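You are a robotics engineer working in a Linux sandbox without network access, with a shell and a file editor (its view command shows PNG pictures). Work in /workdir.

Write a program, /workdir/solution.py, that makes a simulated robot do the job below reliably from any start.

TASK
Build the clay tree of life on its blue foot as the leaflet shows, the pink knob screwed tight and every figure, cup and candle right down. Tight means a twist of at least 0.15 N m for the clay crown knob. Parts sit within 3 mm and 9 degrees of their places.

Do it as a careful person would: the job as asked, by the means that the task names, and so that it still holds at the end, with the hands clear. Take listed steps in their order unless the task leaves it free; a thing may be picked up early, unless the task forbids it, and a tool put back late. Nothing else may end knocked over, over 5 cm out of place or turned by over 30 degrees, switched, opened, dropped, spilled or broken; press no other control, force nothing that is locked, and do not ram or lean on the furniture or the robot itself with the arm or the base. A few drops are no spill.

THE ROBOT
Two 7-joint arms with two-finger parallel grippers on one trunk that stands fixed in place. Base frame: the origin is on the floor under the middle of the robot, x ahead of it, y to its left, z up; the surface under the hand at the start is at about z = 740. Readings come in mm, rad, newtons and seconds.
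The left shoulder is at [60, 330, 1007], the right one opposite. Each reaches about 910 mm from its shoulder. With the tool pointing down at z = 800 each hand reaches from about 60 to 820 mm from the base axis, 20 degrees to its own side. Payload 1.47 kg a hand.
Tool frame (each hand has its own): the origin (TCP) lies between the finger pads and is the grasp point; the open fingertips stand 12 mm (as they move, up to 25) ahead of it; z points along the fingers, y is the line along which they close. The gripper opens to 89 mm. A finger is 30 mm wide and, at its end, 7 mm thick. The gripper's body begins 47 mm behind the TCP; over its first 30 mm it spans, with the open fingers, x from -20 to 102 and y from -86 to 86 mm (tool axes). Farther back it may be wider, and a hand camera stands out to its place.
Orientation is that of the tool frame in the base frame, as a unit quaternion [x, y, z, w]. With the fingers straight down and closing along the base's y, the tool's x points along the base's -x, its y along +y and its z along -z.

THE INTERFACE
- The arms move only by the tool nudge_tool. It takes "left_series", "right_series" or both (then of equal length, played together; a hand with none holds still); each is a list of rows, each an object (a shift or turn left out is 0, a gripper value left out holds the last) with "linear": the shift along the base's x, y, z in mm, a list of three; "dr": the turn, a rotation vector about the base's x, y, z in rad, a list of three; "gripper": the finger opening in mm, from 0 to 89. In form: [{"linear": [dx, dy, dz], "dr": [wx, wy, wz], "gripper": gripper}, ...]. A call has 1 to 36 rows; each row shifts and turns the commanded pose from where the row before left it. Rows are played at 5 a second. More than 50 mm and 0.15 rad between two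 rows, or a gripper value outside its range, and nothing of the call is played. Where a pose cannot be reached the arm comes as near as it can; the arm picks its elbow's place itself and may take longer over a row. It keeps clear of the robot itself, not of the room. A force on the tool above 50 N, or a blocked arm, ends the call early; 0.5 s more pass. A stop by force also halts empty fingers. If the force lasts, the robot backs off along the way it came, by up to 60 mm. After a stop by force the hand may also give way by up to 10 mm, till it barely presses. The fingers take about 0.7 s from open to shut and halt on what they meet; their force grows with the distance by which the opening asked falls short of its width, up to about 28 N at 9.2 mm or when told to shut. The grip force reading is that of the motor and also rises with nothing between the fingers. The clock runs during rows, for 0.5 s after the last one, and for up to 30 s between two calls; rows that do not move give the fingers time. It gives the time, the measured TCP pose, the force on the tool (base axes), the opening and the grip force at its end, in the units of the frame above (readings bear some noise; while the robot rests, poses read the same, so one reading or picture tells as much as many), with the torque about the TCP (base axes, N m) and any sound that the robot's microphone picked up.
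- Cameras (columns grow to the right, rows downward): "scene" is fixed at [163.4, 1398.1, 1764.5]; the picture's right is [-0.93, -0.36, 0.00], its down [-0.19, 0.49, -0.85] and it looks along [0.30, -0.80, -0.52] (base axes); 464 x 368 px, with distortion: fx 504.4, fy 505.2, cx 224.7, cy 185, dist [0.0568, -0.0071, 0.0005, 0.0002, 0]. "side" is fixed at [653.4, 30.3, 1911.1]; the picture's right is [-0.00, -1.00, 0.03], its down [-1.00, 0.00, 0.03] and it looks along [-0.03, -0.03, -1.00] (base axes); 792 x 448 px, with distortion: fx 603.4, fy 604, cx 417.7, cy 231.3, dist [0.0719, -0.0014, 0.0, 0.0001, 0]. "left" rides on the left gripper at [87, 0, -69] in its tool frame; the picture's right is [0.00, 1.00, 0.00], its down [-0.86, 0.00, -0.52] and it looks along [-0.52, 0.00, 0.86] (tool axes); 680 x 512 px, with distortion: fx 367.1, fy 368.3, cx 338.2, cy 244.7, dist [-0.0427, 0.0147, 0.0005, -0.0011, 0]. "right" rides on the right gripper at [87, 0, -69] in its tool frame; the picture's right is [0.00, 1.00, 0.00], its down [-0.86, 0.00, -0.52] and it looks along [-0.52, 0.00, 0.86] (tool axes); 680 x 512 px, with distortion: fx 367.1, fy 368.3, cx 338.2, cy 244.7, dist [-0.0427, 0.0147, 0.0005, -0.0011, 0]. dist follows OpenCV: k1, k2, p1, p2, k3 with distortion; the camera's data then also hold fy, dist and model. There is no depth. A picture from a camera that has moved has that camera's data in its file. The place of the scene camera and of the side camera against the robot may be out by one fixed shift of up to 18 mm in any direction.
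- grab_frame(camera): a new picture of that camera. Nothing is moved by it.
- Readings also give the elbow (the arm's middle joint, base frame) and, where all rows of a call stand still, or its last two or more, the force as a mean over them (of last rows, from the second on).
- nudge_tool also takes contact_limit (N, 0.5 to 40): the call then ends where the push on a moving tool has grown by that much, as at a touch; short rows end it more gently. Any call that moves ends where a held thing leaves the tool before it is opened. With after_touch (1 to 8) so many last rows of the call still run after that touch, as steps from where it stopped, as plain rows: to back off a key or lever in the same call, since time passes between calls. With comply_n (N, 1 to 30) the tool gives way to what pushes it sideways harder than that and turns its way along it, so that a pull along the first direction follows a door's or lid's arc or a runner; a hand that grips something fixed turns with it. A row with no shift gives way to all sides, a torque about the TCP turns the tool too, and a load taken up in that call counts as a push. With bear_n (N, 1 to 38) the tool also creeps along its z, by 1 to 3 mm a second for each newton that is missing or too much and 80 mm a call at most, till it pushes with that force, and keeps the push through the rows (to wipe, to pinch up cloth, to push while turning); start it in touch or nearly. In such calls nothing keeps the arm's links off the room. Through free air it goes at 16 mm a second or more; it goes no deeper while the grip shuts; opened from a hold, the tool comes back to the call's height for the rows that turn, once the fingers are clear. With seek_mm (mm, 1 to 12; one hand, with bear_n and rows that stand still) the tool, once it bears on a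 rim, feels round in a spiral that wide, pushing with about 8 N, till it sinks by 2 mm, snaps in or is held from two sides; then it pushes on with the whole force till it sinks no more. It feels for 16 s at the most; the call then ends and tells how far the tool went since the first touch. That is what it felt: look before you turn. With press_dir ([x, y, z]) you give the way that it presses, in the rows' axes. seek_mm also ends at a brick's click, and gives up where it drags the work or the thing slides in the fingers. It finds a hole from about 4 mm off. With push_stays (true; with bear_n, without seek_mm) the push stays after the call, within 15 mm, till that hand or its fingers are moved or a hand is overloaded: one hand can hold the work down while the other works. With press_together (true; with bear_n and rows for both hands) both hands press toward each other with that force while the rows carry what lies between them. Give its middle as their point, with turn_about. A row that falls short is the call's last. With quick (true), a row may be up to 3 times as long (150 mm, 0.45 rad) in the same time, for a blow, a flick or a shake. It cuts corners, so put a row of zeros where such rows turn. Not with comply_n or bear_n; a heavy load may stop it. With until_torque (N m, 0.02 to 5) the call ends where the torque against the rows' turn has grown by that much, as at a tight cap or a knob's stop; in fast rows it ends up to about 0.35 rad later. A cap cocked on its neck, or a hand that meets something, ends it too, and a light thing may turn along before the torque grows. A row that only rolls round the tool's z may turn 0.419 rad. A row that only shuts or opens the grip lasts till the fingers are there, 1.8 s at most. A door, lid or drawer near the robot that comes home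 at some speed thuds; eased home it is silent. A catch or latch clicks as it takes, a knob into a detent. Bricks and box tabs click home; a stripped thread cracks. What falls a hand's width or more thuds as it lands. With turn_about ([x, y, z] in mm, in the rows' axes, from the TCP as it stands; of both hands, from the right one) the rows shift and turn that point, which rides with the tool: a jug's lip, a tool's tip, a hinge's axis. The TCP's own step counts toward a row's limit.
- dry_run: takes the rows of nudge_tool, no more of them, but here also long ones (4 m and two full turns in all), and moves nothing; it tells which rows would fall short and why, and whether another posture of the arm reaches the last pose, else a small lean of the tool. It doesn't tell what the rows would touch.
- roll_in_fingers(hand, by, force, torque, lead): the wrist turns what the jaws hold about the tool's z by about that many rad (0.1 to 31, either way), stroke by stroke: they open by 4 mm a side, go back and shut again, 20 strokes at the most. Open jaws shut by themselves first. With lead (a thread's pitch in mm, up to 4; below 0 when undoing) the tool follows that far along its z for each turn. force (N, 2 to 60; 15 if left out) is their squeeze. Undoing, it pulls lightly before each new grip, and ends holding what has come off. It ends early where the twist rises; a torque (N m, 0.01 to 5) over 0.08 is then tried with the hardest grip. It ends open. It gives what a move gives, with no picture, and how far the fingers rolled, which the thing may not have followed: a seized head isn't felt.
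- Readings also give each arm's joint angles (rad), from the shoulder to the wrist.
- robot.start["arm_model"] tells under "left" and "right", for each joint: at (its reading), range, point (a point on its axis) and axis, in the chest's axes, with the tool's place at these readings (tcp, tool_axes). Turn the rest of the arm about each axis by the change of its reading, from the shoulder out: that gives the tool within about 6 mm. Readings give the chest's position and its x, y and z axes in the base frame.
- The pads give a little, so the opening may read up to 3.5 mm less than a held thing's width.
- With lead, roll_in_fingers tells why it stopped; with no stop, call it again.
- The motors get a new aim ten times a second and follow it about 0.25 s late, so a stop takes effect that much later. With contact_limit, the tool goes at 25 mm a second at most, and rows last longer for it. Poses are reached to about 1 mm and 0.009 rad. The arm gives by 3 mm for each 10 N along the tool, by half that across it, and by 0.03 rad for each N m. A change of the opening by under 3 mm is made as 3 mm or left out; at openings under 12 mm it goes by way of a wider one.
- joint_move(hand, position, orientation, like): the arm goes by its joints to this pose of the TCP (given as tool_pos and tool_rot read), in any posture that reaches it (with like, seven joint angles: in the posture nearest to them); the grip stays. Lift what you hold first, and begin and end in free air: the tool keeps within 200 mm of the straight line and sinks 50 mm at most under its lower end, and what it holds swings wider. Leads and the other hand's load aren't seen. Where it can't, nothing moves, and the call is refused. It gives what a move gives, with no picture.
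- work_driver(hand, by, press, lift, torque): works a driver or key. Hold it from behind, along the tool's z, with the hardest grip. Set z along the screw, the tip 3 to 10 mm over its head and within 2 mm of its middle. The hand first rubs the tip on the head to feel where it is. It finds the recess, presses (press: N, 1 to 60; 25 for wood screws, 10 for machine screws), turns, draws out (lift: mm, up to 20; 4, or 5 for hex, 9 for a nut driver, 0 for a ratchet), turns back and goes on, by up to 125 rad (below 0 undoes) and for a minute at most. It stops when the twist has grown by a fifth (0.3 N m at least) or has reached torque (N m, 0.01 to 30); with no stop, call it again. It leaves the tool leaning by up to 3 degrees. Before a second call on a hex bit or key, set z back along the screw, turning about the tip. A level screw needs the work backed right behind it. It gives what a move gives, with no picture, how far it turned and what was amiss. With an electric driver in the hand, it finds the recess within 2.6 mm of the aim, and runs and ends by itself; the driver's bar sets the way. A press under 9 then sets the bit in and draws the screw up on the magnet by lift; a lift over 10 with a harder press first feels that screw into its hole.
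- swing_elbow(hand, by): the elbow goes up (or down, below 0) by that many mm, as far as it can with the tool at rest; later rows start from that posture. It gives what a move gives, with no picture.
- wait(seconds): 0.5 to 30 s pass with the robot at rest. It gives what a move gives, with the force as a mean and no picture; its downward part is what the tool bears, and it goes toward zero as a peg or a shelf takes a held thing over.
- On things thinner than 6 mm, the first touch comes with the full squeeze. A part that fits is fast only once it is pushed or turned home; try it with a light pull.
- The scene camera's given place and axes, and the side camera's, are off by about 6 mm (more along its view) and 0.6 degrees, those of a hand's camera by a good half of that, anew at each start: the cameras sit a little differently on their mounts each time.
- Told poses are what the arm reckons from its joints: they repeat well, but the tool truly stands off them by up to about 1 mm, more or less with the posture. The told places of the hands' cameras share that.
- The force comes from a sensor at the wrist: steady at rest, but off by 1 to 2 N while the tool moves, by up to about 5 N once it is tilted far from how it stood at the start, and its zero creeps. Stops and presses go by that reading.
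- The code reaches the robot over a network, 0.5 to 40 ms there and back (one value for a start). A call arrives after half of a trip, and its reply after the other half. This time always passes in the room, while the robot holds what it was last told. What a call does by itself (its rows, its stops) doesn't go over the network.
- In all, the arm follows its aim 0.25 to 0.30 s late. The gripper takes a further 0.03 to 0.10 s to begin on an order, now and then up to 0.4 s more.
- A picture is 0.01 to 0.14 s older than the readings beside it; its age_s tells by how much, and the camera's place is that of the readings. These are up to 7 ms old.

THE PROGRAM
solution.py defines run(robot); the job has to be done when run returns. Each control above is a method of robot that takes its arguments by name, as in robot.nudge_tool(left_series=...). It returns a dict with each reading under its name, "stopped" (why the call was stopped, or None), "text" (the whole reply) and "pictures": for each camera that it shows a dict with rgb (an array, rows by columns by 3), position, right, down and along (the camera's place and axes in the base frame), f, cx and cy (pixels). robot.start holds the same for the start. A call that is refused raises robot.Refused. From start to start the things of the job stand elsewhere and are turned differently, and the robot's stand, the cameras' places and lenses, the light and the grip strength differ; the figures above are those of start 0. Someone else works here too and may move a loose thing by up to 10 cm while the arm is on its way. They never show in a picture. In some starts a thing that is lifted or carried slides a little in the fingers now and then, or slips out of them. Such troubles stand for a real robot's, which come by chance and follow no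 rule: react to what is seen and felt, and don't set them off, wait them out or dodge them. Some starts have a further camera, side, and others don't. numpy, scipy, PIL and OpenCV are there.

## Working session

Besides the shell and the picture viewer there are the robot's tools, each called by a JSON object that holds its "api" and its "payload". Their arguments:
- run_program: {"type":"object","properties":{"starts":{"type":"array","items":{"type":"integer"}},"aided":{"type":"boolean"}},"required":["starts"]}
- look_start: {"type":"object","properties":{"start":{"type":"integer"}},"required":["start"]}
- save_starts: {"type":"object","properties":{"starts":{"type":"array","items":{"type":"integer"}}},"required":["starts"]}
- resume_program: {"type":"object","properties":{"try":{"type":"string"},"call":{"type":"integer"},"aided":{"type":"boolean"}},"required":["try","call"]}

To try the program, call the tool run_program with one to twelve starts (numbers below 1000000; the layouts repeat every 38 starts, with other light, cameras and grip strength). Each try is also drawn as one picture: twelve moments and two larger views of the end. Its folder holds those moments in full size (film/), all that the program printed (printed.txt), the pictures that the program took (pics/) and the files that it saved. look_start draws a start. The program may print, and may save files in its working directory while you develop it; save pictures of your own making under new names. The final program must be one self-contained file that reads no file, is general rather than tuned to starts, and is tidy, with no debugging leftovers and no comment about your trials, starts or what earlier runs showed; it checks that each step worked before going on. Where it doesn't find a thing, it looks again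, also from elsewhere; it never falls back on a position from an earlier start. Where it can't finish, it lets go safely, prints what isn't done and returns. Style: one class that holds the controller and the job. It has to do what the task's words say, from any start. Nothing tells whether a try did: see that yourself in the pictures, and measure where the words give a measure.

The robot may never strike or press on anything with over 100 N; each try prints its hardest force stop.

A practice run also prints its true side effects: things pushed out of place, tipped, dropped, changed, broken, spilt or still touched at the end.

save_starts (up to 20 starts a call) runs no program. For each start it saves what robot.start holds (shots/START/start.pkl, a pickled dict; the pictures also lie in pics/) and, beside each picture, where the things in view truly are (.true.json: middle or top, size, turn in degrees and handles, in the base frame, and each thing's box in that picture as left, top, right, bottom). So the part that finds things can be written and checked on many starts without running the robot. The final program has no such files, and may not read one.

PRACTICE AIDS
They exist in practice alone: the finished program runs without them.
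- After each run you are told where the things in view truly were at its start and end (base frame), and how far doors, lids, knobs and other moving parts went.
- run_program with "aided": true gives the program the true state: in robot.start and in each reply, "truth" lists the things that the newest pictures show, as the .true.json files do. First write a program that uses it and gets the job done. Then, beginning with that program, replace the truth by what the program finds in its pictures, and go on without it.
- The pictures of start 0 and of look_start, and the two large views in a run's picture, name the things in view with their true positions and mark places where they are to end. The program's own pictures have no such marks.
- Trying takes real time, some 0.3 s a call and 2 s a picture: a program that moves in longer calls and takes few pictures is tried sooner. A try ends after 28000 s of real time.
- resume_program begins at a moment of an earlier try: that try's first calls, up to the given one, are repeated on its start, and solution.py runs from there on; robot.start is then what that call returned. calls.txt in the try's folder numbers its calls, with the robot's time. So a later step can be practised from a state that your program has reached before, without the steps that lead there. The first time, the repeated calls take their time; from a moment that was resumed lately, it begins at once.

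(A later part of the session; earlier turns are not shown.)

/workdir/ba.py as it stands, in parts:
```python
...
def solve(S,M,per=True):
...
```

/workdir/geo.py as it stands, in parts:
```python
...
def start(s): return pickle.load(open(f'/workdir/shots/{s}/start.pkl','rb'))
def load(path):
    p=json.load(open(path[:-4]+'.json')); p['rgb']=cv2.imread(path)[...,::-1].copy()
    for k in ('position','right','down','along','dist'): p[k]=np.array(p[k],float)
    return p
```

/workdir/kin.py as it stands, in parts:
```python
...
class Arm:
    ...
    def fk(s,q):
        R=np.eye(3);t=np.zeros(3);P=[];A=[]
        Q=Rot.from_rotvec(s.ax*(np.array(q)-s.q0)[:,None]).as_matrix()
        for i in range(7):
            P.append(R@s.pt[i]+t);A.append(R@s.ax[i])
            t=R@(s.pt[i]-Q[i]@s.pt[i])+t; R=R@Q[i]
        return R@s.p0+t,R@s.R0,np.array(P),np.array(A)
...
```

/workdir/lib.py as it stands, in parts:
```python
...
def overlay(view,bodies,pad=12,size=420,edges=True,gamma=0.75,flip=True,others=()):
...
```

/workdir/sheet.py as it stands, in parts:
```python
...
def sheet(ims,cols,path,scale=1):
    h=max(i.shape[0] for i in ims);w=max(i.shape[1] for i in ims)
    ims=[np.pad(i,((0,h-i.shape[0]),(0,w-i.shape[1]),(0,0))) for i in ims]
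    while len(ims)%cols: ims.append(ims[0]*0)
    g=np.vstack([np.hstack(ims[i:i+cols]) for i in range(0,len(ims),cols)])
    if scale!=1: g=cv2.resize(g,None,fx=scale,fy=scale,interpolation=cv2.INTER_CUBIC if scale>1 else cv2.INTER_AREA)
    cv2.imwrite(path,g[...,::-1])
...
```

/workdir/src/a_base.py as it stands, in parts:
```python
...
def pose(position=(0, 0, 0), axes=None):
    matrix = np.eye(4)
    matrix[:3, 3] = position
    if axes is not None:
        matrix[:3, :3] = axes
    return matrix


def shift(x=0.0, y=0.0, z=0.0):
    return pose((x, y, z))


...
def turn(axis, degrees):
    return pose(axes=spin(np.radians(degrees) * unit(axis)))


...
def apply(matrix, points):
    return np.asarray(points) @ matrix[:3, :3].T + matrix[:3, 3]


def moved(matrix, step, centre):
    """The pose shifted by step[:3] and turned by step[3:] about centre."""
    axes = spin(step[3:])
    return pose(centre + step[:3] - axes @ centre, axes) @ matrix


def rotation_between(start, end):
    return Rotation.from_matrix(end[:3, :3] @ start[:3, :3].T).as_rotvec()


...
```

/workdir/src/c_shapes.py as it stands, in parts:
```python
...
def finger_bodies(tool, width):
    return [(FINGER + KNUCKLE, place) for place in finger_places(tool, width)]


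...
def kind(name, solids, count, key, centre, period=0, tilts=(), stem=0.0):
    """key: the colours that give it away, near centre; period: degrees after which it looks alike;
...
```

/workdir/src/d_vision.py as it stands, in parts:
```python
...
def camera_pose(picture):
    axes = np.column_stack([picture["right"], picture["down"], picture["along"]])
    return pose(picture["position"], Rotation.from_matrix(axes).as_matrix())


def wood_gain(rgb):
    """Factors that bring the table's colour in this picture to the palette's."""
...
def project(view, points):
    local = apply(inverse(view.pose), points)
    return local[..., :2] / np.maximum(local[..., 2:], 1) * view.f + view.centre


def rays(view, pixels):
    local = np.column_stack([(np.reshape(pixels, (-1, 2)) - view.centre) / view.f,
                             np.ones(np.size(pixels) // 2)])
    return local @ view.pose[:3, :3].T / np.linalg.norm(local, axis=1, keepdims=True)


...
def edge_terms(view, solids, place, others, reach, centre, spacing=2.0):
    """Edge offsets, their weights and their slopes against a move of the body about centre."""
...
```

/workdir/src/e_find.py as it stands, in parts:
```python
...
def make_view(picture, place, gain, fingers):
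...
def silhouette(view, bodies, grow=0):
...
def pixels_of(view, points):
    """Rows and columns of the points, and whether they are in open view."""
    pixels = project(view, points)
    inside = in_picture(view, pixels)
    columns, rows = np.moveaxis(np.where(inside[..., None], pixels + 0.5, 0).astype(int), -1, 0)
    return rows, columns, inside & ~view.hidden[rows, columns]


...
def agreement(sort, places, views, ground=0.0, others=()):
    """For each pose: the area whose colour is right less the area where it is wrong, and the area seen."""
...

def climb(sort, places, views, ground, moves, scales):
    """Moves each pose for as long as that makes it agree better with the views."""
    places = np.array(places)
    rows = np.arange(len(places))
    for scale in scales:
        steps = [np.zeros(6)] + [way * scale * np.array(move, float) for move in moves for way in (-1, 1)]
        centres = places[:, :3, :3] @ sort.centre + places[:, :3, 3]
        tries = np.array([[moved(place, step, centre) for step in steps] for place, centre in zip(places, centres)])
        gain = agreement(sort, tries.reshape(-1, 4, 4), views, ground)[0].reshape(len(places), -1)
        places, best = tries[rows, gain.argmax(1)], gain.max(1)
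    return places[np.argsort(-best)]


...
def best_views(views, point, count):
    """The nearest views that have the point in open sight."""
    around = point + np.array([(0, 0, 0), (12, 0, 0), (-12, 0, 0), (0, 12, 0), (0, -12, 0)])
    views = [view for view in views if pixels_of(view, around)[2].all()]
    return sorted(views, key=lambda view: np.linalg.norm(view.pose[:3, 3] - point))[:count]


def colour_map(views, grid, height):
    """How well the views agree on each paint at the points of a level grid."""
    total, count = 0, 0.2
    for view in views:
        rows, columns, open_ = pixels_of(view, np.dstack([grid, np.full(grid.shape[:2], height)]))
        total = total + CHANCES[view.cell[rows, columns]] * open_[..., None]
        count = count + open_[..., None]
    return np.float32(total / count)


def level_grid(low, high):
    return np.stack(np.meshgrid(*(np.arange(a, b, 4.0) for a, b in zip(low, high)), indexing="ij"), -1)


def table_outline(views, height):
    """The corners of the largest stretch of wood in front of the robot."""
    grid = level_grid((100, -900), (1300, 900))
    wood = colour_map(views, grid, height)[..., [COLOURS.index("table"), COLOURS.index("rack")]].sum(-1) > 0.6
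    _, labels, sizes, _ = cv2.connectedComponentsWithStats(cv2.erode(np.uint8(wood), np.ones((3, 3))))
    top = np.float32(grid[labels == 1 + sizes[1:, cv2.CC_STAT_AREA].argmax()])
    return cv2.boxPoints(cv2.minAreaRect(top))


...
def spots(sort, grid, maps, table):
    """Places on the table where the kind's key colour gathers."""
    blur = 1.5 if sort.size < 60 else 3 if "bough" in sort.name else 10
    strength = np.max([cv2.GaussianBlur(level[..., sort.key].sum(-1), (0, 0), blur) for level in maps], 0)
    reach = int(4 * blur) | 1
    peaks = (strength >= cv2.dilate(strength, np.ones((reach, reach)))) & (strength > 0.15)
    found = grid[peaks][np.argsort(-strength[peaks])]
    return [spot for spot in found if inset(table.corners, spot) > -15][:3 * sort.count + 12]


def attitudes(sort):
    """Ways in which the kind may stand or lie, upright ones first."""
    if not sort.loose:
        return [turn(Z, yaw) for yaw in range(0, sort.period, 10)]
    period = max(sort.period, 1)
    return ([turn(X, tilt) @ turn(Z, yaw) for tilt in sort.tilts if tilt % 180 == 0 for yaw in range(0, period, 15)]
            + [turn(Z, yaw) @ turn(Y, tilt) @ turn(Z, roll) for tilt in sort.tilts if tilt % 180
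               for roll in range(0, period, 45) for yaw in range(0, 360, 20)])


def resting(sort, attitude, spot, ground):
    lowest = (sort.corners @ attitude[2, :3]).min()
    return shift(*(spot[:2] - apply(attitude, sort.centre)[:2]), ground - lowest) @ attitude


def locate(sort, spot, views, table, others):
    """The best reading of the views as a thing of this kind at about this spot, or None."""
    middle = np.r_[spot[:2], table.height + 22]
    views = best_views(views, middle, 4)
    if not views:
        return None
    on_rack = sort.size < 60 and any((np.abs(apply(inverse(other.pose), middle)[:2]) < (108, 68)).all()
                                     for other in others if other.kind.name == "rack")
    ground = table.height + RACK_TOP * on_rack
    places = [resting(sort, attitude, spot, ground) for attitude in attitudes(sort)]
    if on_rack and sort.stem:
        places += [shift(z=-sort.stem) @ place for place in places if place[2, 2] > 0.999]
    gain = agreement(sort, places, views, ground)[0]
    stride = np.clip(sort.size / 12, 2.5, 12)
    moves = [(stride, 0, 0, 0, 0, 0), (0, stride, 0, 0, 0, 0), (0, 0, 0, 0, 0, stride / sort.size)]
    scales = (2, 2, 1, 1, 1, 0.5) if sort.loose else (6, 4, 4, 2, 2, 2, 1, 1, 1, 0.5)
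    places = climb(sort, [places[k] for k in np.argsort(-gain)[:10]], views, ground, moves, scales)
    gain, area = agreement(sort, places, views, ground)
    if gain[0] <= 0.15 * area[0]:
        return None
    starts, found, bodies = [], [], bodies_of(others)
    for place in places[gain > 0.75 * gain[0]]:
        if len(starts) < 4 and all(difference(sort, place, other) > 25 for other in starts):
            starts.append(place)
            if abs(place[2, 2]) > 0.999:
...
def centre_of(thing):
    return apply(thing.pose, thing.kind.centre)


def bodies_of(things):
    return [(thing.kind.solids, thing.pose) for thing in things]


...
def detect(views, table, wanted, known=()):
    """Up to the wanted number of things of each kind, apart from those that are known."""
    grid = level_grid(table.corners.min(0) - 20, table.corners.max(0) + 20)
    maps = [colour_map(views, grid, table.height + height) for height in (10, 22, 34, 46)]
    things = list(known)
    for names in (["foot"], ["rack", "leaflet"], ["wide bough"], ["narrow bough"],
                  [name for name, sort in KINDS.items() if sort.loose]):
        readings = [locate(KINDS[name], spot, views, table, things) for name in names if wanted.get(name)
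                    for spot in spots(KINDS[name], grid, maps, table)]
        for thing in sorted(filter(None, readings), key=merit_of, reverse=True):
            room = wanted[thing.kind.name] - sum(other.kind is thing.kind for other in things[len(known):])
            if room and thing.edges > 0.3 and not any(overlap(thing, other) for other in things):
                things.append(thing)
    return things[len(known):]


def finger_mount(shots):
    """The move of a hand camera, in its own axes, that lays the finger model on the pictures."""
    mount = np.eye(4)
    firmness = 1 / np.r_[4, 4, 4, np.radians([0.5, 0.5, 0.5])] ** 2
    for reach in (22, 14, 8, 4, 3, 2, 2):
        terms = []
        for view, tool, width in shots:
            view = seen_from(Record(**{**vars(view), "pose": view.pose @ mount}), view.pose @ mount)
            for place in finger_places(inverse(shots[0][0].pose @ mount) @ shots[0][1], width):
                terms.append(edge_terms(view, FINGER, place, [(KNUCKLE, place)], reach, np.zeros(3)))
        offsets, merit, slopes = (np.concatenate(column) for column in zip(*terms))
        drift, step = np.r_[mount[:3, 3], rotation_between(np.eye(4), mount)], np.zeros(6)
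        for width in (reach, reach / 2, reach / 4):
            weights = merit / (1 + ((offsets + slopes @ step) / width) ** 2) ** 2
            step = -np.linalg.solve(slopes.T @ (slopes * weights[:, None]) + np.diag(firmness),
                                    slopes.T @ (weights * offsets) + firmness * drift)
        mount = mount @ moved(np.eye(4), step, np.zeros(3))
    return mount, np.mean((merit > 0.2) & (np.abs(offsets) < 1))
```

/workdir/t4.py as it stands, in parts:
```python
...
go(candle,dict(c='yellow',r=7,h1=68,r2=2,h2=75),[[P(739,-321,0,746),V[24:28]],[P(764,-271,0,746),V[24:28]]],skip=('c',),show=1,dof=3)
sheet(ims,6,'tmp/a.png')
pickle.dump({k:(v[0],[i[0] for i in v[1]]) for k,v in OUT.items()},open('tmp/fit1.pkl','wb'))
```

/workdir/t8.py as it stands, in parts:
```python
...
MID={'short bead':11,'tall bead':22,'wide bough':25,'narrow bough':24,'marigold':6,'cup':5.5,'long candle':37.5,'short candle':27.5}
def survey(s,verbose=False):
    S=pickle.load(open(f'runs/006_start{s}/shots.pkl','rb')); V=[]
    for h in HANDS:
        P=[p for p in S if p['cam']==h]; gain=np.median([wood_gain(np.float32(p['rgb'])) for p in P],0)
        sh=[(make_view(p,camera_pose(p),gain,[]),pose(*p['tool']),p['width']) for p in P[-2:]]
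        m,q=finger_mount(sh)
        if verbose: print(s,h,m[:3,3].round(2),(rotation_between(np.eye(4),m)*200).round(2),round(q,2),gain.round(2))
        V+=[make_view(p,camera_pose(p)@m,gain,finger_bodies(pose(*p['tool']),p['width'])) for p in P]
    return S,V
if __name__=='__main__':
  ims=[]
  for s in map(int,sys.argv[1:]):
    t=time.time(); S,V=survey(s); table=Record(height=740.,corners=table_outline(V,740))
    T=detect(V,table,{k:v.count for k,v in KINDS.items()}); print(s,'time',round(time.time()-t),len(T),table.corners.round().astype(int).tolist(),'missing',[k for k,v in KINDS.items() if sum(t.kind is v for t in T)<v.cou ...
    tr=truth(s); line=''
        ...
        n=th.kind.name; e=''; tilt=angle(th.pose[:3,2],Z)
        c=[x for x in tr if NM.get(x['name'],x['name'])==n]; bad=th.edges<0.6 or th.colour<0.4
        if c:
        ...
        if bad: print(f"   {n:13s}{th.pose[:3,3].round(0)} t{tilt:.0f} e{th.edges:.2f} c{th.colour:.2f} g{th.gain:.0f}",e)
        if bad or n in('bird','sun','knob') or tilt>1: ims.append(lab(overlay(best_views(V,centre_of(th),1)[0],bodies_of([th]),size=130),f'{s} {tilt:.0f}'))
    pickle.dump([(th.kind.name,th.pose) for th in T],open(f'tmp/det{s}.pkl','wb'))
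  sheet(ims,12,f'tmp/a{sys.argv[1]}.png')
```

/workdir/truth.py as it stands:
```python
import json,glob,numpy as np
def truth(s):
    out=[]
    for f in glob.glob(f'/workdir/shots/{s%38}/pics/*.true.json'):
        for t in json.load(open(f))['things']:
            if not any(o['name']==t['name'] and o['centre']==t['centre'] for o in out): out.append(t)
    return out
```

View /workdir/tmp/a.png

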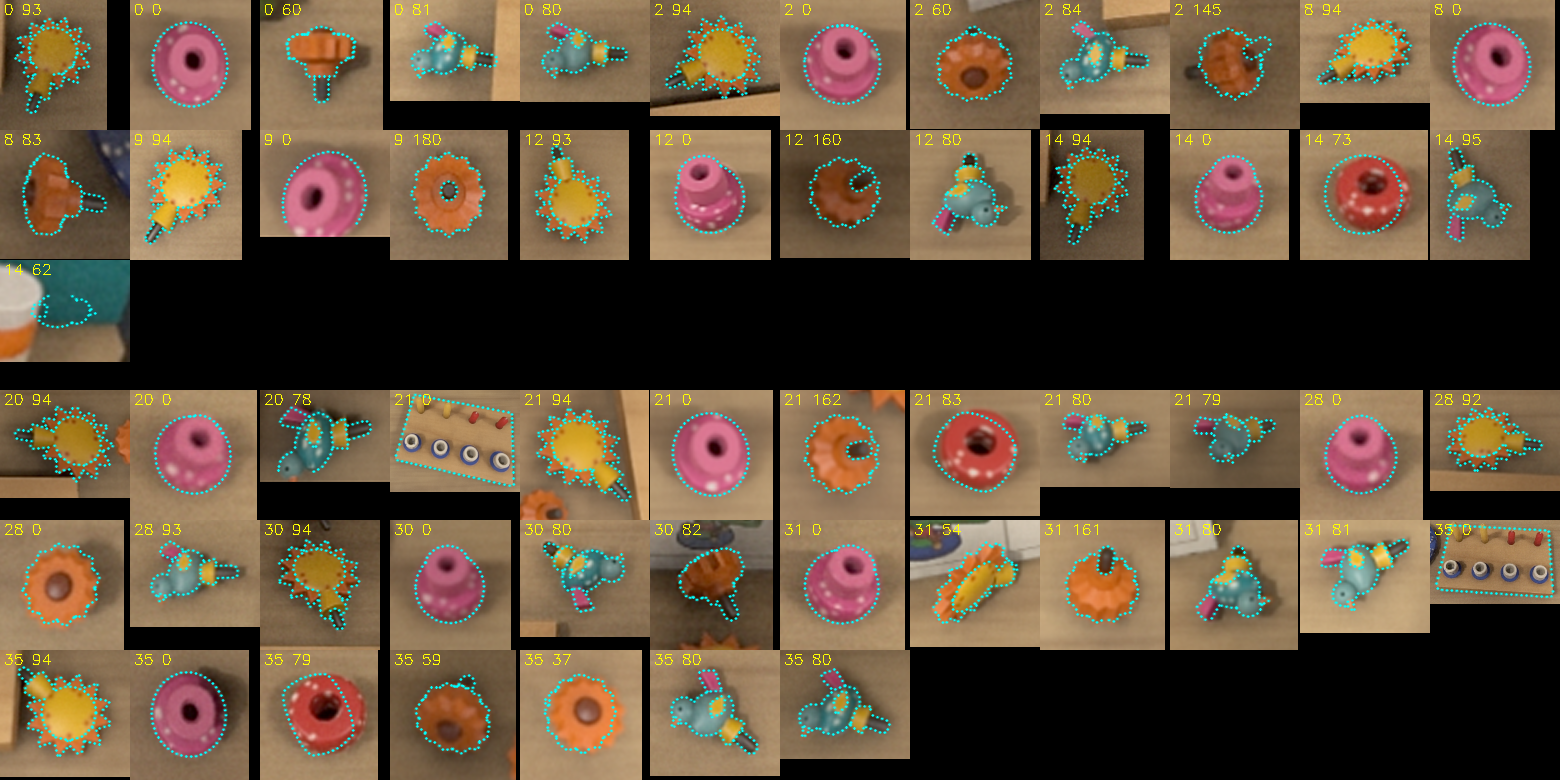

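```bash
cd /workdir && python3 - <<'EOF'
s=open('src/e_find.py').read()
a=s.index('def colour_map('); b=s.index('def level_grid')
s=s[:a]+'''def claims(view, things):
    """For each pixel, one bit for each paint that known things account for there."""
    bits = np.zeros(view.rgb.shape[:2], np.int32)
    for thing in things:
        for colour in {piece.colour for piece in thing.kind.solids}:
            pieces = [piece for piece in thing.kind.solids if piece.colour == colour]
            bits[silhouette(view, [(pieces, thing.pose)], 2)] |= -1 if thing.kind.name == "leaflet" else 1 << colour
    return bits


def colour_maps(views, grid, heights, known=()):
    """How well the views agree on each paint at the points of a level grid, at each height."""
    total = np.zeros((len(heights), *grid.shape[:2], len(COLOURS)), np.float32)
    count = np.full((*total.shape[:3], 1), 0.2, np.float32)
    for view in views:
        bits = claims(view, known)
        for level, height in enumerate(heights):
            rows, columns, open_ = pixels_of(view, np.dstack([grid, np.full(grid.shape[:2], height)]))
            rows, columns = rows[open_], columns[open_]
            free = ~bits[rows, columns, None] >> np.arange(len(COLOURS)) & 1
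            total[level, open_] += CHANCES[view.cell[rows, columns]] * free
            count[level, open_] += 1
    return total / count


'''+s[b:]
s=s.replace('colour_map(views, grid, height)[..., [','colour_maps(views, grid, [height])[0][..., [')
s=s.replace('''    strength = np.max([cv2.GaussianBlur(level[..., sort.key].sum(-1), (0, 0), blur) for level in maps], 0)
''','''    strength = np.max([cv2.GaussianBlur(level, (0, 0), blur) - cv2.GaussianBlur(level, (0, 0), 4 * blur)
                       for level in maps[..., sort.key].sum(-1)], 0)
''').replace('(strength > 0.15)','(strength > 0.1)').replace('spot) > -15][:3 * sort.count + 12]','spot) > 5][:4 * sort.count + 8]')
s=s.replace('''    maps = [colour_map(views, grid, table.height + height) for height in (10, 22, 34, 46)]
    things = list(known)
    for names in (["foot"], ["rack", "leaflet"], ["wide bough"], ["narrow bough"],
                  [name for name, sort in KINDS.items() if sort.loose]):
        readings = [locate(KINDS[name], spot, views, table, things) for name in names if wanted.get(name)
                    for spot in spots(KINDS[name], grid, maps, table)]
''','''    things = list(known)
    for names in (["foot", "rack", "leaflet"], ["wide bough"], ["narrow bough"],
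                  [name for name, sort in KINDS.items() if sort.loose]):
        sorts = [KINDS[name] for name in names if wanted.get(name)]
        if not sorts:
            continue
        maps = colour_maps(views, grid, table.height + np.array([10, 22, 34, 46]), things)
        readings = [locate(sort, spot, views, table, things)
                    for sort in sorts for spot in spots(sort, grid, maps, table)]
''')
a=s.index('def finger_mount')
s=s[:a]+'''def calibrate(shots, things, reaches):
    """The move of a hand camera, in its own axes, that lays its fingers and the upright things on its pictures.

    Returns that move and how far the table lies above where the things were taken to stand."""
    spread = np.r_[4, 4, 4, np.radians([0.5] * 3), 2, np.tile([3, 3, 0.05], len(things))]
    values = np.zeros(len(spread))
    for reach in reaches:
        mount, rows = moved(np.eye(4), values[:6], np.zeros(3)), []
        places = [moved(thing.pose, np.r_[x, y, values[6], 0, 0, yaw], thing.pose[:3, 3])
                  for thing, (x, y, yaw) in zip(things, values[7:].reshape(-1, 3))]
        bodies = [(thing.kind.solids, place) for thing, place in zip(things, places)]
        for shot in shots:
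            view = Record(**{**vars(shot), "pose": shot.pose @ mount})
            targets = [(FINGER, place, [(KNUCKLE, place)], None) for _, place in view.fingers]
            targets += [(*body, view.fingers + bodies[:k] + bodies[k + 1:], 7 + 3 * k) for k, body in enumerate(bodies)]
            for solids, place, others, column in targets:
                offsets, merit, slopes = edge_terms(view, solids, place, others, reach, place[:3, 3], 4.0)
                row = np.zeros((len(offsets), len(spread)))
                about_lens = slopes[:, 3:] + np.cross(place[:3, 3] - view.pose[:3, 3], slopes[:, :3])
                row[:, :3], row[:, 3:6] = -slopes[:, :3] @ view.pose[:3, :3], -about_lens @ view.pose[:3, :3]
                if column:
                    row[:, [column, column + 1, 6, column + 2]] = slopes[:, [0, 1, 2, 5]]
                rows.append((offsets, merit * (1 if column else 0.2), row))
        offsets, merit, slopes = (np.concatenate(column) for column in zip(*rows))
        step = np.zeros(len(spread))
        for width in (reach, reach / 2, reach / 3):
            weights = merit / (1 + ((offsets - slopes @ step) / width) ** 2) ** 2
            step = np.linalg.solve(slopes.T @ (slopes * weights[:, None]) + np.diag(spread ** -2),
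                                   slopes.T @ (weights * offsets) - values / spread ** 2)
        values += step
    return moved(np.eye(4), values[:6], np.zeros(3)), values[6]
'''
open('src/e_find.py','w').write(s)
s=open('t8.py').read()
a=s.index("def survey"); b=s.index("if __name__")
s=s[:a]+'''def fm(m): return f"{m[:3,3].round(2)} {(rotation_between(np.eye(4),m)*200).round(2)}"
def survey(s,verbose=False):
    S=pickle.load(open(f'runs/006_start{s}/shots.pkl','rb')); V={}; M={}
    for h in HANDS:
        P=[p for p in S if p['cam']==h]; gain=np.median([wood_gain(np.float32(p['rgb'])) for p in P],0)
        V[h]=[make_view(p,camera_pose(p),gain,finger_bodies(pose(*p['tool']),p['width'])) for p in P]
        M[h]=calibrate(V[h][-2:],[],(22,14,8,4,3,2,2))[0]
        for v in V[h]: v.pose=v.pose@M[h]; v.hidden=silhouette(v,v.fingers,3)
    A=V['left']+V['right']
    table=Record(height=740.,corners=table_outline(A,740))
    T=detect(A,table,{k:KINDS[k].count for k in('foot','rack','wide bough','narrow bough')})
    for h in HANDS:
        m,dz=calibrate(V[h],T,(4,3,2,2))
        if verbose: print(s,h,fm(M[h]),'->',fm(M[h]@m),round(dz,2))
        for v in V[h]: v.pose=v.pose@m
    return S,A
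'''+s[b:].replace('survey(s);','survey(s,True);').replace("table.corners.round().astype(int).tolist(),","").replace("if bad or n in('bird','sun','knob') or tilt>1","if bad or n in('cup','bird') and tilt>1")
open('t8.py','w').write(s)
EOF
export OMP_NUM_THREADS=1 OPENBLAS_NUM_THREADS=1; (python3 t8.py 0 2 8 9 12 14 > tmp/o1.txt 2>&1 & python3 t8.py 20 21 28 30 31 35 > tmp/o2.txt 2>&1; wait); cat tmp/o1.txt tmp/o2.txt; python3 -c "
import cv2,numpy as np
cv2.imwrite('tmp/a.png',np.vstack([cv2.imread('tmp/a0.png'),cv2.imread('tmp/a20.png')]))"
```

```text
0 left [-0.23  0.39 -2.66] [-0.58 -0.99  1.93] -> [-0.63  1.32 -2.95] [ 1.49 -0.51  1.41] -0.61
0 right [ 0.95  1.   -5.78] [-1.06  0.36 -1.18] -> [ 1.23  1.22 -5.58] [-1.06 -0.43 -1.06] 0.16
0 time 22 24 missing []
   cup          [ 670. -298.  771.] t46 e0.40 c0.31 g247 [-4.1 -5.   8.2] tilt 0
   cup          [ 644. -348.  772.] t50 e0.39 c0.28 g230 [-4.5 -4.7  8.4] tilt 0
   cup          [ 614. -395.  771.] t52 e0.34 c0.33 g233 [-7.7 -4.2  7.5] tilt 0
2 left [-2.59  1.7  -6.6 ] [-0.84 -0.25 -0.03] -> [-2.58  1.35 -6.65] [-1.39 -0.13  0.46] -0.52
2 right [-1.89  0.61  1.36] [-0.19 -0.2  -1.95] -> [-2.19  0.5   1.67] [-0.72  0.16 -1.93] 0.21
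2 time 20 23 missing ['bird']
   short bead   [ 460. -275.  759.] t85 e0.63 c0.72 g937 [-3.7  0.6  8.8] tilt 0
   cup          [ 582. -449.  770.] t55 e0.46 c0.34 g300 [ 0.1 -5.6  6.5] tilt 0
   cup          [ 583. -392.  771.] t48 e0.42 c0.28 g262 [ 0.  -4.8  7.4] tilt 0
   cup          [ 570. -323.  771.] t48 e0.34 c0.26 g210 [-7.7  3.4  8.2] tilt 0
8 left [-1.88 -0.48 -1.86] [-0.23 -1.28  1.45] -> [-2.55 -0.5  -1.95] [-0.73 -0.54 -0.15] -0.05
8 right [ -0.77   0.75 -10.72] [-0.51  0.59  0.03] -> [ -0.7    0.51 -10.57] [-0.82  0.63  0.06] -0.63
8 time 22 24 missing []
   marigold     [467. 455. 751.] t67 e0.70 c0.72 g574 [12.4  8.9 -5.2] tilt 0
   cup          [ 632. -263.  771.] t46 e0.40 c0.36 g312 [-6.5 -3.   7.6] tilt 0
9 left [-0.23 -0.86 11.49] [-0.4  -0.46  0.38] -> [-0.69 -1.21 11.58] [-1.39 -0.05 -0.36] 0.18
9 right [ 4.61 -1.63  1.81] [0.54 0.31 0.86] -> [ 4.63 -1.61  1.69] [0.72 0.12 0.83] -0.79
9 time 21 23 missing ['bird']
   cup          [ 535. -271.  751.] t50 e0.39 c0.32 g276 [-4.4 -4.6 -3.5] tilt 0
   cup          [ 642. -100.  772.] t48 e0.32 c0.25 g225 [-1.   7.3  8.4] tilt 0
   cup          [1057. -352.  752.] t57 e0.31 c0.18 g162 [ 419.1 -131.6  -11.9] tilt 0
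12 left [-3.78  2.44  4.11] [-1.11 -0.2   0.25] -> [-4.68  3.21  3.89] [ 0.29  1.27 -0.64] -0.33
12 right [-2.72 -1.88 -0.07] [-0.32 -0.43 -0.02] -> [-3.04 -1.85 -0.19] [-0.43 -0.25 -0.61] 0.23
12 time 21 23 missing ['bird']
   short bead   [ 596. -214.  755.] t71 e0.56 c0.57 g701 [-0.9  2.4  7.8] tilt 0
   cup          [ 625. -478.  771.] t47 e0.43 c0.31 g281 [-3.2 -6.4  8.1] tilt 0
   cup          [ 619. -424.  772.] t48 e0.43 c0.30 g271 [-2.3 -7.4  8.5] tilt 0
   cup          [ 603. -359.  771.] t49 e0.36 c0.29 g244 [-9.4 -1.1  8. ] tilt 0
   cup          [ 599. -308.  772.] t48 e0.40 c0.24 g193 [-7.1 -4.1  8.3] tilt 0
14 left [-0.16  1.7   4.87] [-0.77 -0.36 -1.48] -> [-0.61  2.15  4.66] [ 0.3  -0.04 -2.18] -0.6
14 right [ 2.28 -1.02  0.4 ] [-0.97  0.46 -0.11] -> [ 1.66 -1.01  0.25] [-0.74  0.94 -0.51] 0.31
14 time 21 23 missing ['bird']
   cup          [ 683. -450.  771.] t47 e0.44 c0.33 g302 [-2.3 -7.   7.9] tilt 0
   cup          [ 677. -393.  771.] t48 e0.39 c0.31 g266 [-3.  -6.   8.1] tilt 0
   cup          [ 670. -336.  772.] t48 e0.44 c0.28 g236 [-6.2 -4.8  8.6] tilt 0
20 left [-0.02  3.28  5.81] [-0.46  0.31 -0.39] -> [0.31 2.64 5.77] [-1.57 -0.32 -0.14] -0.76
20 right [ 2.02  0.97 -1.46] [-0.03  0.32  0.61] -> [ 2.07  0.87 -1.44] [-0.11  0.21  0.67] -0.37
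20 time 22 23 missing ['bird']
   cup          [ 539. -213.  770.] t49 e0.44 c0.41 g339 [-6.8 -1.3  6.7] tilt 0
   cup          [ 524. -159.  771.] t51 e0.40 c0.31 g262 [-7.1 -0.1  7. ] tilt 0
   cup          [ 554. -268.  772.] t50 e0.32 c0.25 g200 [-7.7 -2.1  8.4] tilt 0
21 left [-3.83  0.08 -2.32] [-0.87  0.18 -0.16] -> [-4.5   0.59 -2.66] [ 0.03  1.28 -0.31] -0.59
21 right [1.56 3.03 1.23] [-0.34  1.52  0.07] -> [1.82 3.38 1.27] [-0.13  1.01  0.78] 0.06
21 time 20 24 missing []
   rack         [ 605. -318.  740.] t0 e0.77 c0.35 g9423 
   short bead   [ 662. -520.  759.] t86 e0.43 c0.60 g810 [-5.4  3.4  8.5] tilt 0
   cup          [ 576. -232.  771.] t51 e0.38 c0.31 g269 [-7.3 -1.8  7.7] tilt 0
28 left [ 3.64  3.29 -2.84] [-0.07 -1.05 -0.62] -> [ 3.72  2.77 -2.89] [-1.23 -0.96  0.13] -0.8
28 right [-0.79  4.97 -2.32] [-0.27 -1.88  1.29] -> [-2.14  4.43 -2.08] [-1.39 -0.04  0.69] 0.56
28 time 20 23 missing ['bird']
   short bead   [ 759. -177.  759.] t84 e0.43 c0.65 g841 [-5.3  1.   9.3] tilt 0
30 left [ 3.38 -1.72  2.07] [0.   0.07 0.12] -> [ 4.23 -1.64  2.58] [-0.22 -1.2  -0.73] 0.14
30 right [2.57 3.52 2.15] [ 0.76 -0.02 -0.13] -> [2.6  3.32 2.34] [ 0.02 -0.01 -0.21] 0.13
30 time 21 23 missing ['bird']
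   cup          [ 593. -468.  772.] t54 e0.40 c0.30 g272 [-2.4 -7.5  8.2] tilt 0
   cup          [ 623. -395.  771.] t52 e0.44 c0.25 g238 [3.6 5.8 7.4] tilt 0
   cup          [ 562. -511.  773.] t50 e0.33 c0.23 g189 [-7.9 -1.4  9. ] tilt 0
31 left [-2.7   0.43 -2.73] [-0.82 -0.97  1.61] -> [-2.75  0.78 -2.59] [-0.15 -1.14  1.09] -0.24
31 right [2.5  1.41 6.59] [-0.67  0.47 -0.23] -> [2.49 1.79 6.33] [-0.12  0.31 -0.87] -0.4
31 time 20 24 missing []
   short bead   [ 481. -151.  759.] t99 e0.48 c0.69 g926 [-4.8  0.6  6.6] tilt 0
   cup          [ 469. -341.  753.] t20 e0.63 c0.54 g491 [-0.8  2.8  0.1] tilt 0
   cup          [ 570. -232.  770.] t45 e0.42 c0.35 g314 [-9.1 -0.9  6.7] tilt 0
   cup          [ 598. -110.  771.] t47 e0.44 c0.26 g239 [1.5 5.7 7.3] tilt 0
35 left [-0.66 -0.74 -2.8 ] [-0.06 -0.72  0.  ] -> [-1.06 -0.68 -3.  ] [ 0.26  0.11 -0.6 ] -0.14
35 right [ 0.21  1.03 -6.2 ] [ 0.19  0.56 -0.13] -> [ 0.73  1.54 -6.66] [ 0.71 -0.07  0.82] -0.54
35 time 17 24 missing []
   rack         [ 421. -260.  740.] t0 e0.88 c0.39 g11106 
   short bead   [ 412. -429.  757.] t70 e0.74 c0.66 g914 [-3.5  3.5  9.6] tilt 0
   cup          [ 380. -220.  771.] t50 e0.46 c0.25 g213 [-4.8  5.5  7.9] tilt 0
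   cup          [ 380. -180.  772.] t49 e0.36 c0.24 g206 [-7.6 -4.7  8.3] tilt 0
```

View /workdir/tmp/a.png

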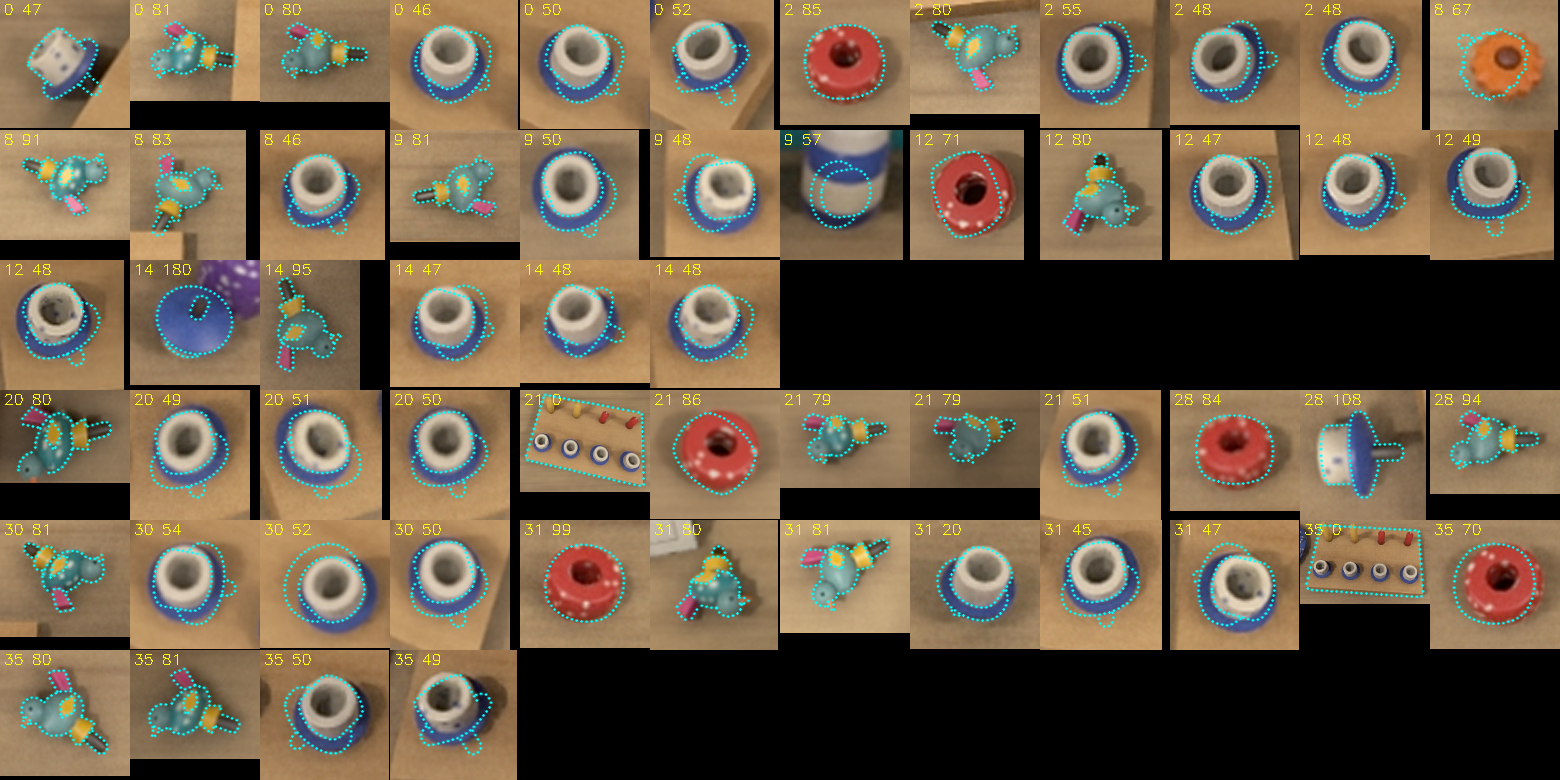

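```bash
cd /workdir && python3 - <<'EOF'
s=open('src/e_find.py').read()
s=s.replace('''    places = [resting(sort, attitude, spot, ground) for attitude in attitudes(sort)]
    if on_rack and sort.stem:
        places += [shift(z=-sort.stem) @ place for place in places if place[2, 2] > 0.999]
    gain = agreement(sort, places, views, ground)[0]
''','''    groups = [np.array([resting(sort, attitude, spot, ground) for attitude in attitudes(sort, tilt)])
              for tilt in sort.tilts or [0]]
    if on_rack and sort.stem:
        groups.append(shift(z=-sort.stem) @ groups[0])
    places = np.concatenate([group[np.argsort(-agreement(sort, group, views, ground)[0])[:4]] for group in groups])
''')
s=s.replace('climb(sort, [places[k] for k in np.argsort(-gain)[:10]], views, ground, moves, scales)','climb(sort, places, views, ground, moves, scales)')
s=s.replace('scales = (2, 2, 1, 1, 1, 0.5) if','scales = (3, 2, 2, 1, 1, 0.5, 0.5) if')
a=s.index('def attitudes'); b=s.index('def resting')
s=s[:a]+'''def attitudes(sort, tilt):
    """Ways in which the kind may stand or lie at this tilt."""
    period = max(sort.period, 1)
    if tilt % 180 == 0:
        return [turn(X, tilt) @ turn(Z, yaw) for yaw in range(0, period, 10)]
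    return [turn(Z, yaw) @ turn(Y, tilt) @ turn(Z, roll) for roll in range(0, period, 45) for yaw in range(0, 360, 20)]


'''+s[b:]
open('src/e_find.py','w').write(s)
EOF
sed -i 's/survey(s,True)/survey(s)/' t8.py
cat > both.sh <<'EOF'
export OMP_NUM_THREADS=1 OPENBLAS_NUM_THREADS=1; (python3 t8.py 0 2 8 9 12 14 > tmp/o1.txt 2>&1 & python3 t8.py 20 21 28 30 31 35 > tmp/o2.txt 2>&1; wait); cat tmp/o1.txt tmp/o2.txt; python3 -c "
import cv2,numpy as np
cv2.imwrite('tmp/a.png',np.vstack([cv2.imread('tmp/a0.png'),cv2.imread('tmp/a20.png')]))"
EOF
bash both.sh; cat > t13.py <<'EOF'
from t8 import *
ims=[]
for s in (2,9,12,14,20,28,30):
    S,V=survey(s); T=[Record(kind=KINDS[n],pose=P) for n,P in pickle.load(open(f'tmp/det{s}.pkl','rb'))]
    table=Record(height=740.,corners=table_outline(V,740)); grid=level_grid(table.corners.min(0),table.corners.max(0))
    maps=colour_maps(V,grid,740+np.array([10,22,34,46]),T)
    for sp in spots(KINDS['bird'],grid,maps,table)[:1]:
        for v in best_views(V,np.r_[sp,760],3): ims.append(lab(overlay(v,[(KINDS['bird'].solids,shift(*sp,745))],pad=20,size=200,edges=False),f'{s} {sp}'))
sheet(ims,7,'tmp/b.png')
EOF
python3 t13.py
```

```text
0 time 26 24 missing []
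2 time 22 24 missing []
8 time 23 24 missing []
9 time 23 23 missing ['bird']
12 time 24 24 missing []
14 time 23 24 missing []
   bird         [1144. -712.  759.] t86 e0.33 c0.44 g242 
20 time 26 23 missing ['bird']
21 time 23 24 missing []
   rack         [ 605. -318.  740.] t0 e0.76 c0.35 g9431 
28 time 21 23 missing ['bird']
30 time 23 22 missing ['leaflet', 'bird']
31 time 22 24 missing []
35 time 22 24 missing []
   rack         [ 421. -260.  740.] t0 e0.88 c0.39 g11109 
```

View /workdir/tmp/b.png

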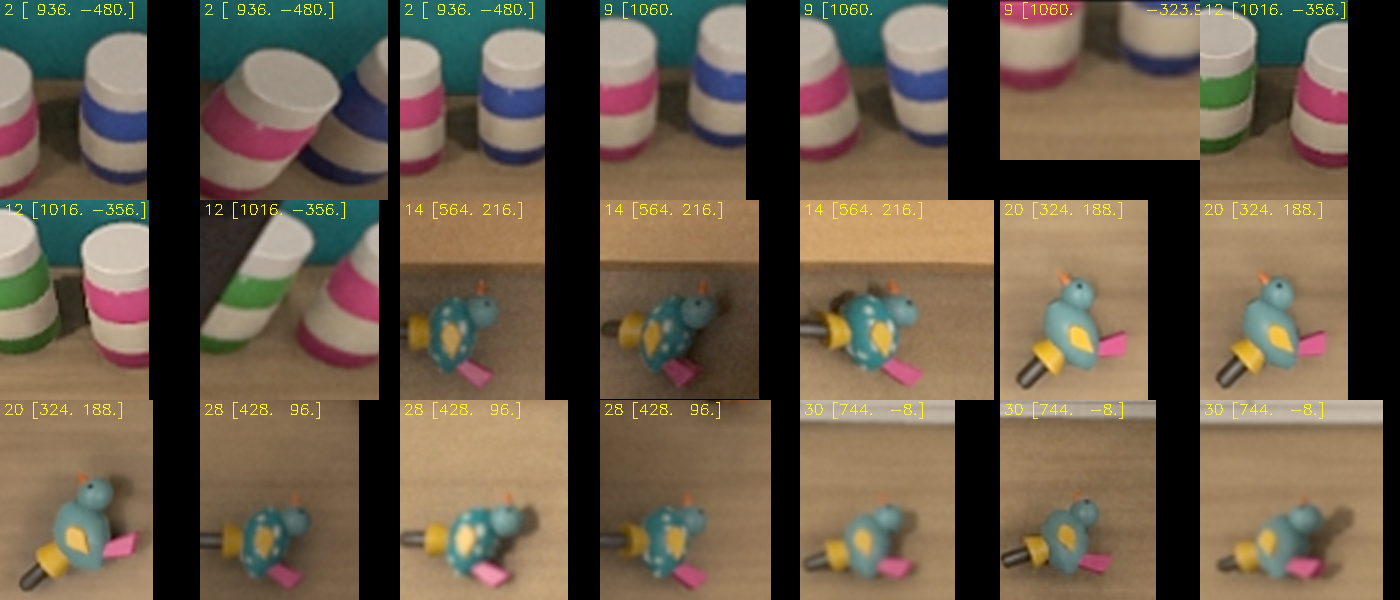

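```bash
cd /workdir && python3 - <<'EOF'
s=open('src/e_find.py').read()
a=s.index('def resting'); b=s.index('def locate')
s=s[:a]+'''def sight_line(sort, view, point):
    """The direction in which the view has the kind's key colour, close to the point."""
    pixel = project(view, point)
    radius = min(sort.size, 60) * view.f / np.linalg.norm(point - view.pose[:3, 3])
    offsets = np.stack(np.meshgrid(*[np.linspace(-radius, radius, 25)] * 2), -1).reshape(-1, 2)
    offsets = offsets[np.linalg.norm(offsets, axis=1) <= radius]
    for _ in range(3):
        near = np.clip(pixel + offsets, 0, np.array(view.cell.shape[::-1]) - 1).astype(int)
        weights = CHANCES[view.cell[near[:, 1], near[:, 0]]][:, sort.key].sum(1) + 1e-6
        pixel = pixel + weights @ offsets / weights.sum()
    return rays(view, pixel)[0]


def resting(sort, attitude, origin, direction, ground):
    """The pose in which the kind rests on the ground with its centre on a line."""
    centre = apply(attitude, sort.centre)
    height = ground + centre[2] - (sort.corners @ attitude[2, :3]).min()
    return pose(origin + direction * (height - origin[2]) / direction[2] - centre) @ attitude


'''+s[b:]
s=s.replace('''    groups = [np.array([resting(sort, attitude, spot, ground) for attitude in attitudes(sort, tilt)])
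              for tilt in sort.tilts or [0]]
    if on_rack and sort.stem:
        groups.append(shift(z=-sort.stem) @ groups[0])
''','''    line = (views[0].pose[:3, 3], sight_line(sort, views[0], middle)) if sort.loose else (middle, Z)
    rests = [(tilt, ground) for tilt in sort.tilts or [0]] + [(0, ground - sort.stem)] * bool(on_rack and sort.stem)
    groups = [np.array([resting(sort, attitude, *line, level) for attitude in attitudes(sort, tilt)])
              for tilt, level in rests]
''')
s=s.replace("[:4]] for group in groups])","[:6]] for group in groups])")
s=s.replace("if room and thing.edges > 0.3 and not any","if room and thing.edges > (0.42 if thing.kind.loose else 0.2) and not any")
open('src/e_find.py','w').write(s)
s=open('t8.py').read()
s=s.replace("if bad or n in('cup','bird') and tilt>1: ims","if bad or n in('leaflet',): ims").replace("bad=th.edges<0.6 or th.colour<0.4","bad=th.edges<0.6 or th.colour<0.3").replace("best_views(V,centre_of(th),1)[0],bodies_of([th]),size=130","(best_views(V,centre_of(th),1) or V)[0],bodies_of([th]),size=250").replace("sheet(ims,12","sheet(ims,6")
open('t8.py','w').write(s)
EOF
bash both.sh
```

```text
0 time 30 24 missing []
2 time 28 24 missing []
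8 time 29 24 missing []
9 time 27 24 missing []
12 time 27 24 missing []
14 time 27 24 missing []
20 time 30 24 missing []
21 time 28 24 missing []
28 time 26 24 missing []
30 time 27 24 missing []
31 time 25 24 missing []
35 time 25 24 missing []
```

View /workdir/tmp/a.png

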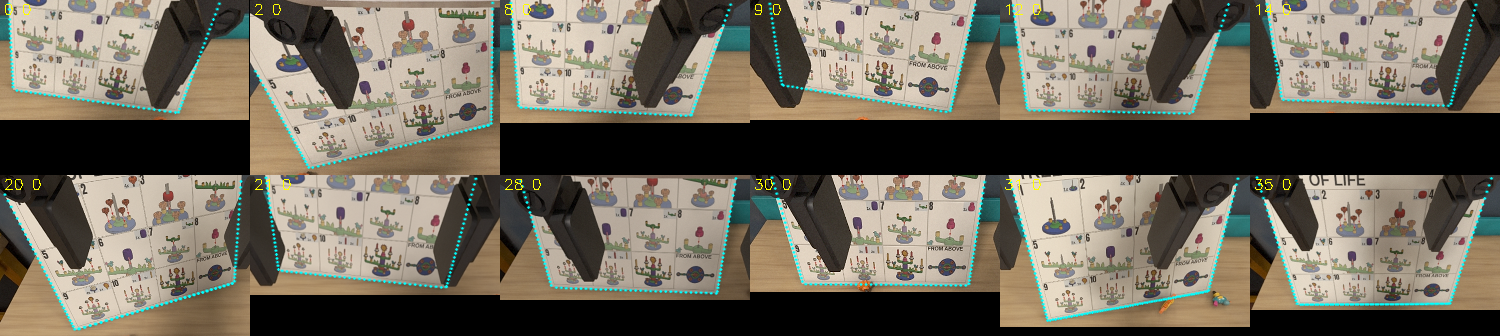

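```bash
cd /workdir
python3 - <<'EOF'
import pickle,numpy as np,glob
from kin import *
np.set_printoptions(suppress=True,precision=2,linewidth=150)
for s in (0,7):
  st=pickle.load(open(f'shots/{s}/start.pkl','rb'))
  for h in ('left','right'):
    a=Arm(st,h); print(h,a.lo,a.hi)
    p,R,P,A=a.fk(np.zeros(7)); print(p,R.ravel()); 
    if s==0: print(np.c_[P,A])
for s in (0,2,8,9,12,14,20,21,28,30,31,35):
    print(s,[(n[:4],P[:2,3].round().tolist(),round(np.degrees(np.arctan2(P[1,0],P[0,0])))) for n,P in pickle.load(open(f'tmp/det{s}.pkl','rb')) if n in('foot','leaflet','rack')])
S=pickle.load(open('runs/004_start0/ba.pkl','rb')); print(type(S),len(S))
EOF
head -c 1500 runs/006_start0/calls.txt
```

```text
left [-3.05 -2.02 -3.05 -0.05 -3.05 -1.66 -3.05] [3.05 2.06 3.05 3.16 3.05 3.11 3.05]
[ -40.99  329.99 1889.17] [-1. -0.  0.  0. -1. -0.  0. -0.  1.]
[[  60.07  330.09 1006.9     0.      0.     -1.  ]
 [  60.07  330.09 1006.9     0.      1.      0.  ]
 [  60.05  330.11 1299.87   -0.     -0.     -1.  ]
 [ 112.59  330.12 1299.89    0.      1.      0.  ]
 [  35.1   330.08 1642.37   -0.      0.     -1.  ]
 [  35.1   330.08 1642.37    0.      1.      0.  ]
 [ -40.96  330.07 1739.37   -0.      0.     -1.  ]]
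right [-3.05 -2.02 -3.05 -0.05 -3.05 -1.66 -3.05] [3.05 2.06 3.05 3.16 3.05 3.11 3.05]
[ -41.22 -329.91 1889.15] [-1. -0. -0.  0. -1. -0. -0. -0.  1.]
[[  59.93 -329.91 1006.9     0.      0.      1.  ]
 [  59.93 -329.91 1006.9     0.      1.      0.  ]
 [  59.94 -329.94 1299.93   -0.      0.      1.  ]
 [ 112.42 -329.97 1299.9     0.      1.      0.  ]
 [  34.91 -329.94 1642.38   -0.     -0.      1.  ]
 [  34.91 -329.94 1642.38    0.      1.      0.  ]
 [ -41.15 -329.93 1739.35   -0.     -0.      1.  ]]
left [-3.05 -2.02 -3.05 -0.05 -3.05 -1.66 -3.05] [3.05 2.06 3.05 3.16 3.05 3.11 3.05]
[ -40.96  330.12 1889.21] [-1. -0. -0.  0. -1.  0. -0.  0.  1.]
right [-3.05 -2.02 -3.05 -0.05 -3.05 -1.66 -3.05] [3.05 2.06 3.05 3.16 3.05 3.11 3.05]
[ -40.92 -329.7  1889.13] [-1. -0.  0.  0. -1.  0.  0.  0.  1.]
0 [('leaf', [861.0, 213.0], -11), ('rack', [650.0, 200.0], 90), ('foot', [650.0, -100.0], 90), ('rack', [695.0, -330.0], 64)]
2 [('leaf', [725.0, 115.0], 15), ('rack', [468.0, 231.0], 96), ('foot', [500.0, -100.0], 0), ('rack', [618.0, -353.0], 89)]
8 [('leaf', [830.0, 378.0], -3), ('rack', [600.0, 399.0], 90), ('rack', [677.0, -229.0], 92), ('foot', [601.0, 100.0], 0)]
9 [('leaf', [892.0, 357.0], -13), ('rack', [651.0, 350.0], 90), ('rack', [672.0, -198.0], 86), ('foot', [651.0, 50.0], 0)]
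12 [('leaf', [798.0, 195.0], -1), ('rack', [608.0, 215.0], 90), ('foot', [600.0, -51.0], 0), ('rack', [655.0, -381.0], 97)]
14 [('leaf', [861.0, 252.0], -2), ('rack', [650.0, 200.0], 90), ('foot', [650.0, -100.0], 90), ('rack', [719.0, -409.0], 94)]
20 [('leaf', [717.0, 262.0], 19), ('rack', [501.0, 300.0], 90), ('foot', [501.0, -0.0], 0), ('rack', [593.0, -229.0], 106)]
21 [('leaf', [858.0, 284.0], -8), ('rack', [640.0, 273.0], 91), ('foot', [650.0, -50.0], 90), ('rack', [605.0, -318.0], 78)]
28 [('leaf', [795.0, 146.0], -2), ('rack', [608.0, 156.0], 87), ('rack', [560.0, -442.0], 97), ('foot', [599.0, -150.0], 0)]
30 [('leaf', [810.0, 136.0], 0), ('rack', [601.0, 199.0], 90), ('foot', [600.0, -101.0], 90), ('rack', [638.0, -444.0], 68)]
31 [('leaf', [716.0, 371.0], 11), ('rack', [499.0, 384.0], 89), ('rack', [621.0, -206.0], 84), ('foot', [500.0, 100.0], 90)]
35 [('leaf', [647.0, 263.0], 1), ('rack', [421.0, 228.0], 91), ('foot', [451.0, -51.0], 0), ('rack', [421.0, -260.0], 86)]
<class 'list'> 52
1 2.4 s nudge_tool
2 5.6 s nudge_tool
3 5.6 s grab_frame
4 8.2 s nudge_tool
5 8.2 s grab_frame
6 9.9 s nudge_tool
7 9.9 s grab_frame
8 12.3 s nudge_tool
9 12.3 s grab_frame
10 14.9 s nudge_tool
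11 14.9 s grab_frame
12 16.5 s nudge_tool
13 16.5 s grab_frame
14 17.7 s nudge_tool
15 17.7 s grab_frame
16 18.9 s nudge_tool
17 21.3 s nudge_tool
18 22.0 s nudge_tool
19 22.0 s grab_frame
20 24.8 s nudge_tool
21 24.8 s grab_frame
22 26.4 s nudge_tool
23 26.4 s grab_frame
24 28.0 s nudge_tool
25 28.0 s grab_frame
26 29.8 s nudge_tool
27 29.8 s grab_frame
28 31.4 s nudge_tool
29 31.4 s grab_frame
30 32.6 s nudge_tool
31 32.6 s grab_frame
32 33.8 s nudge_tool
```

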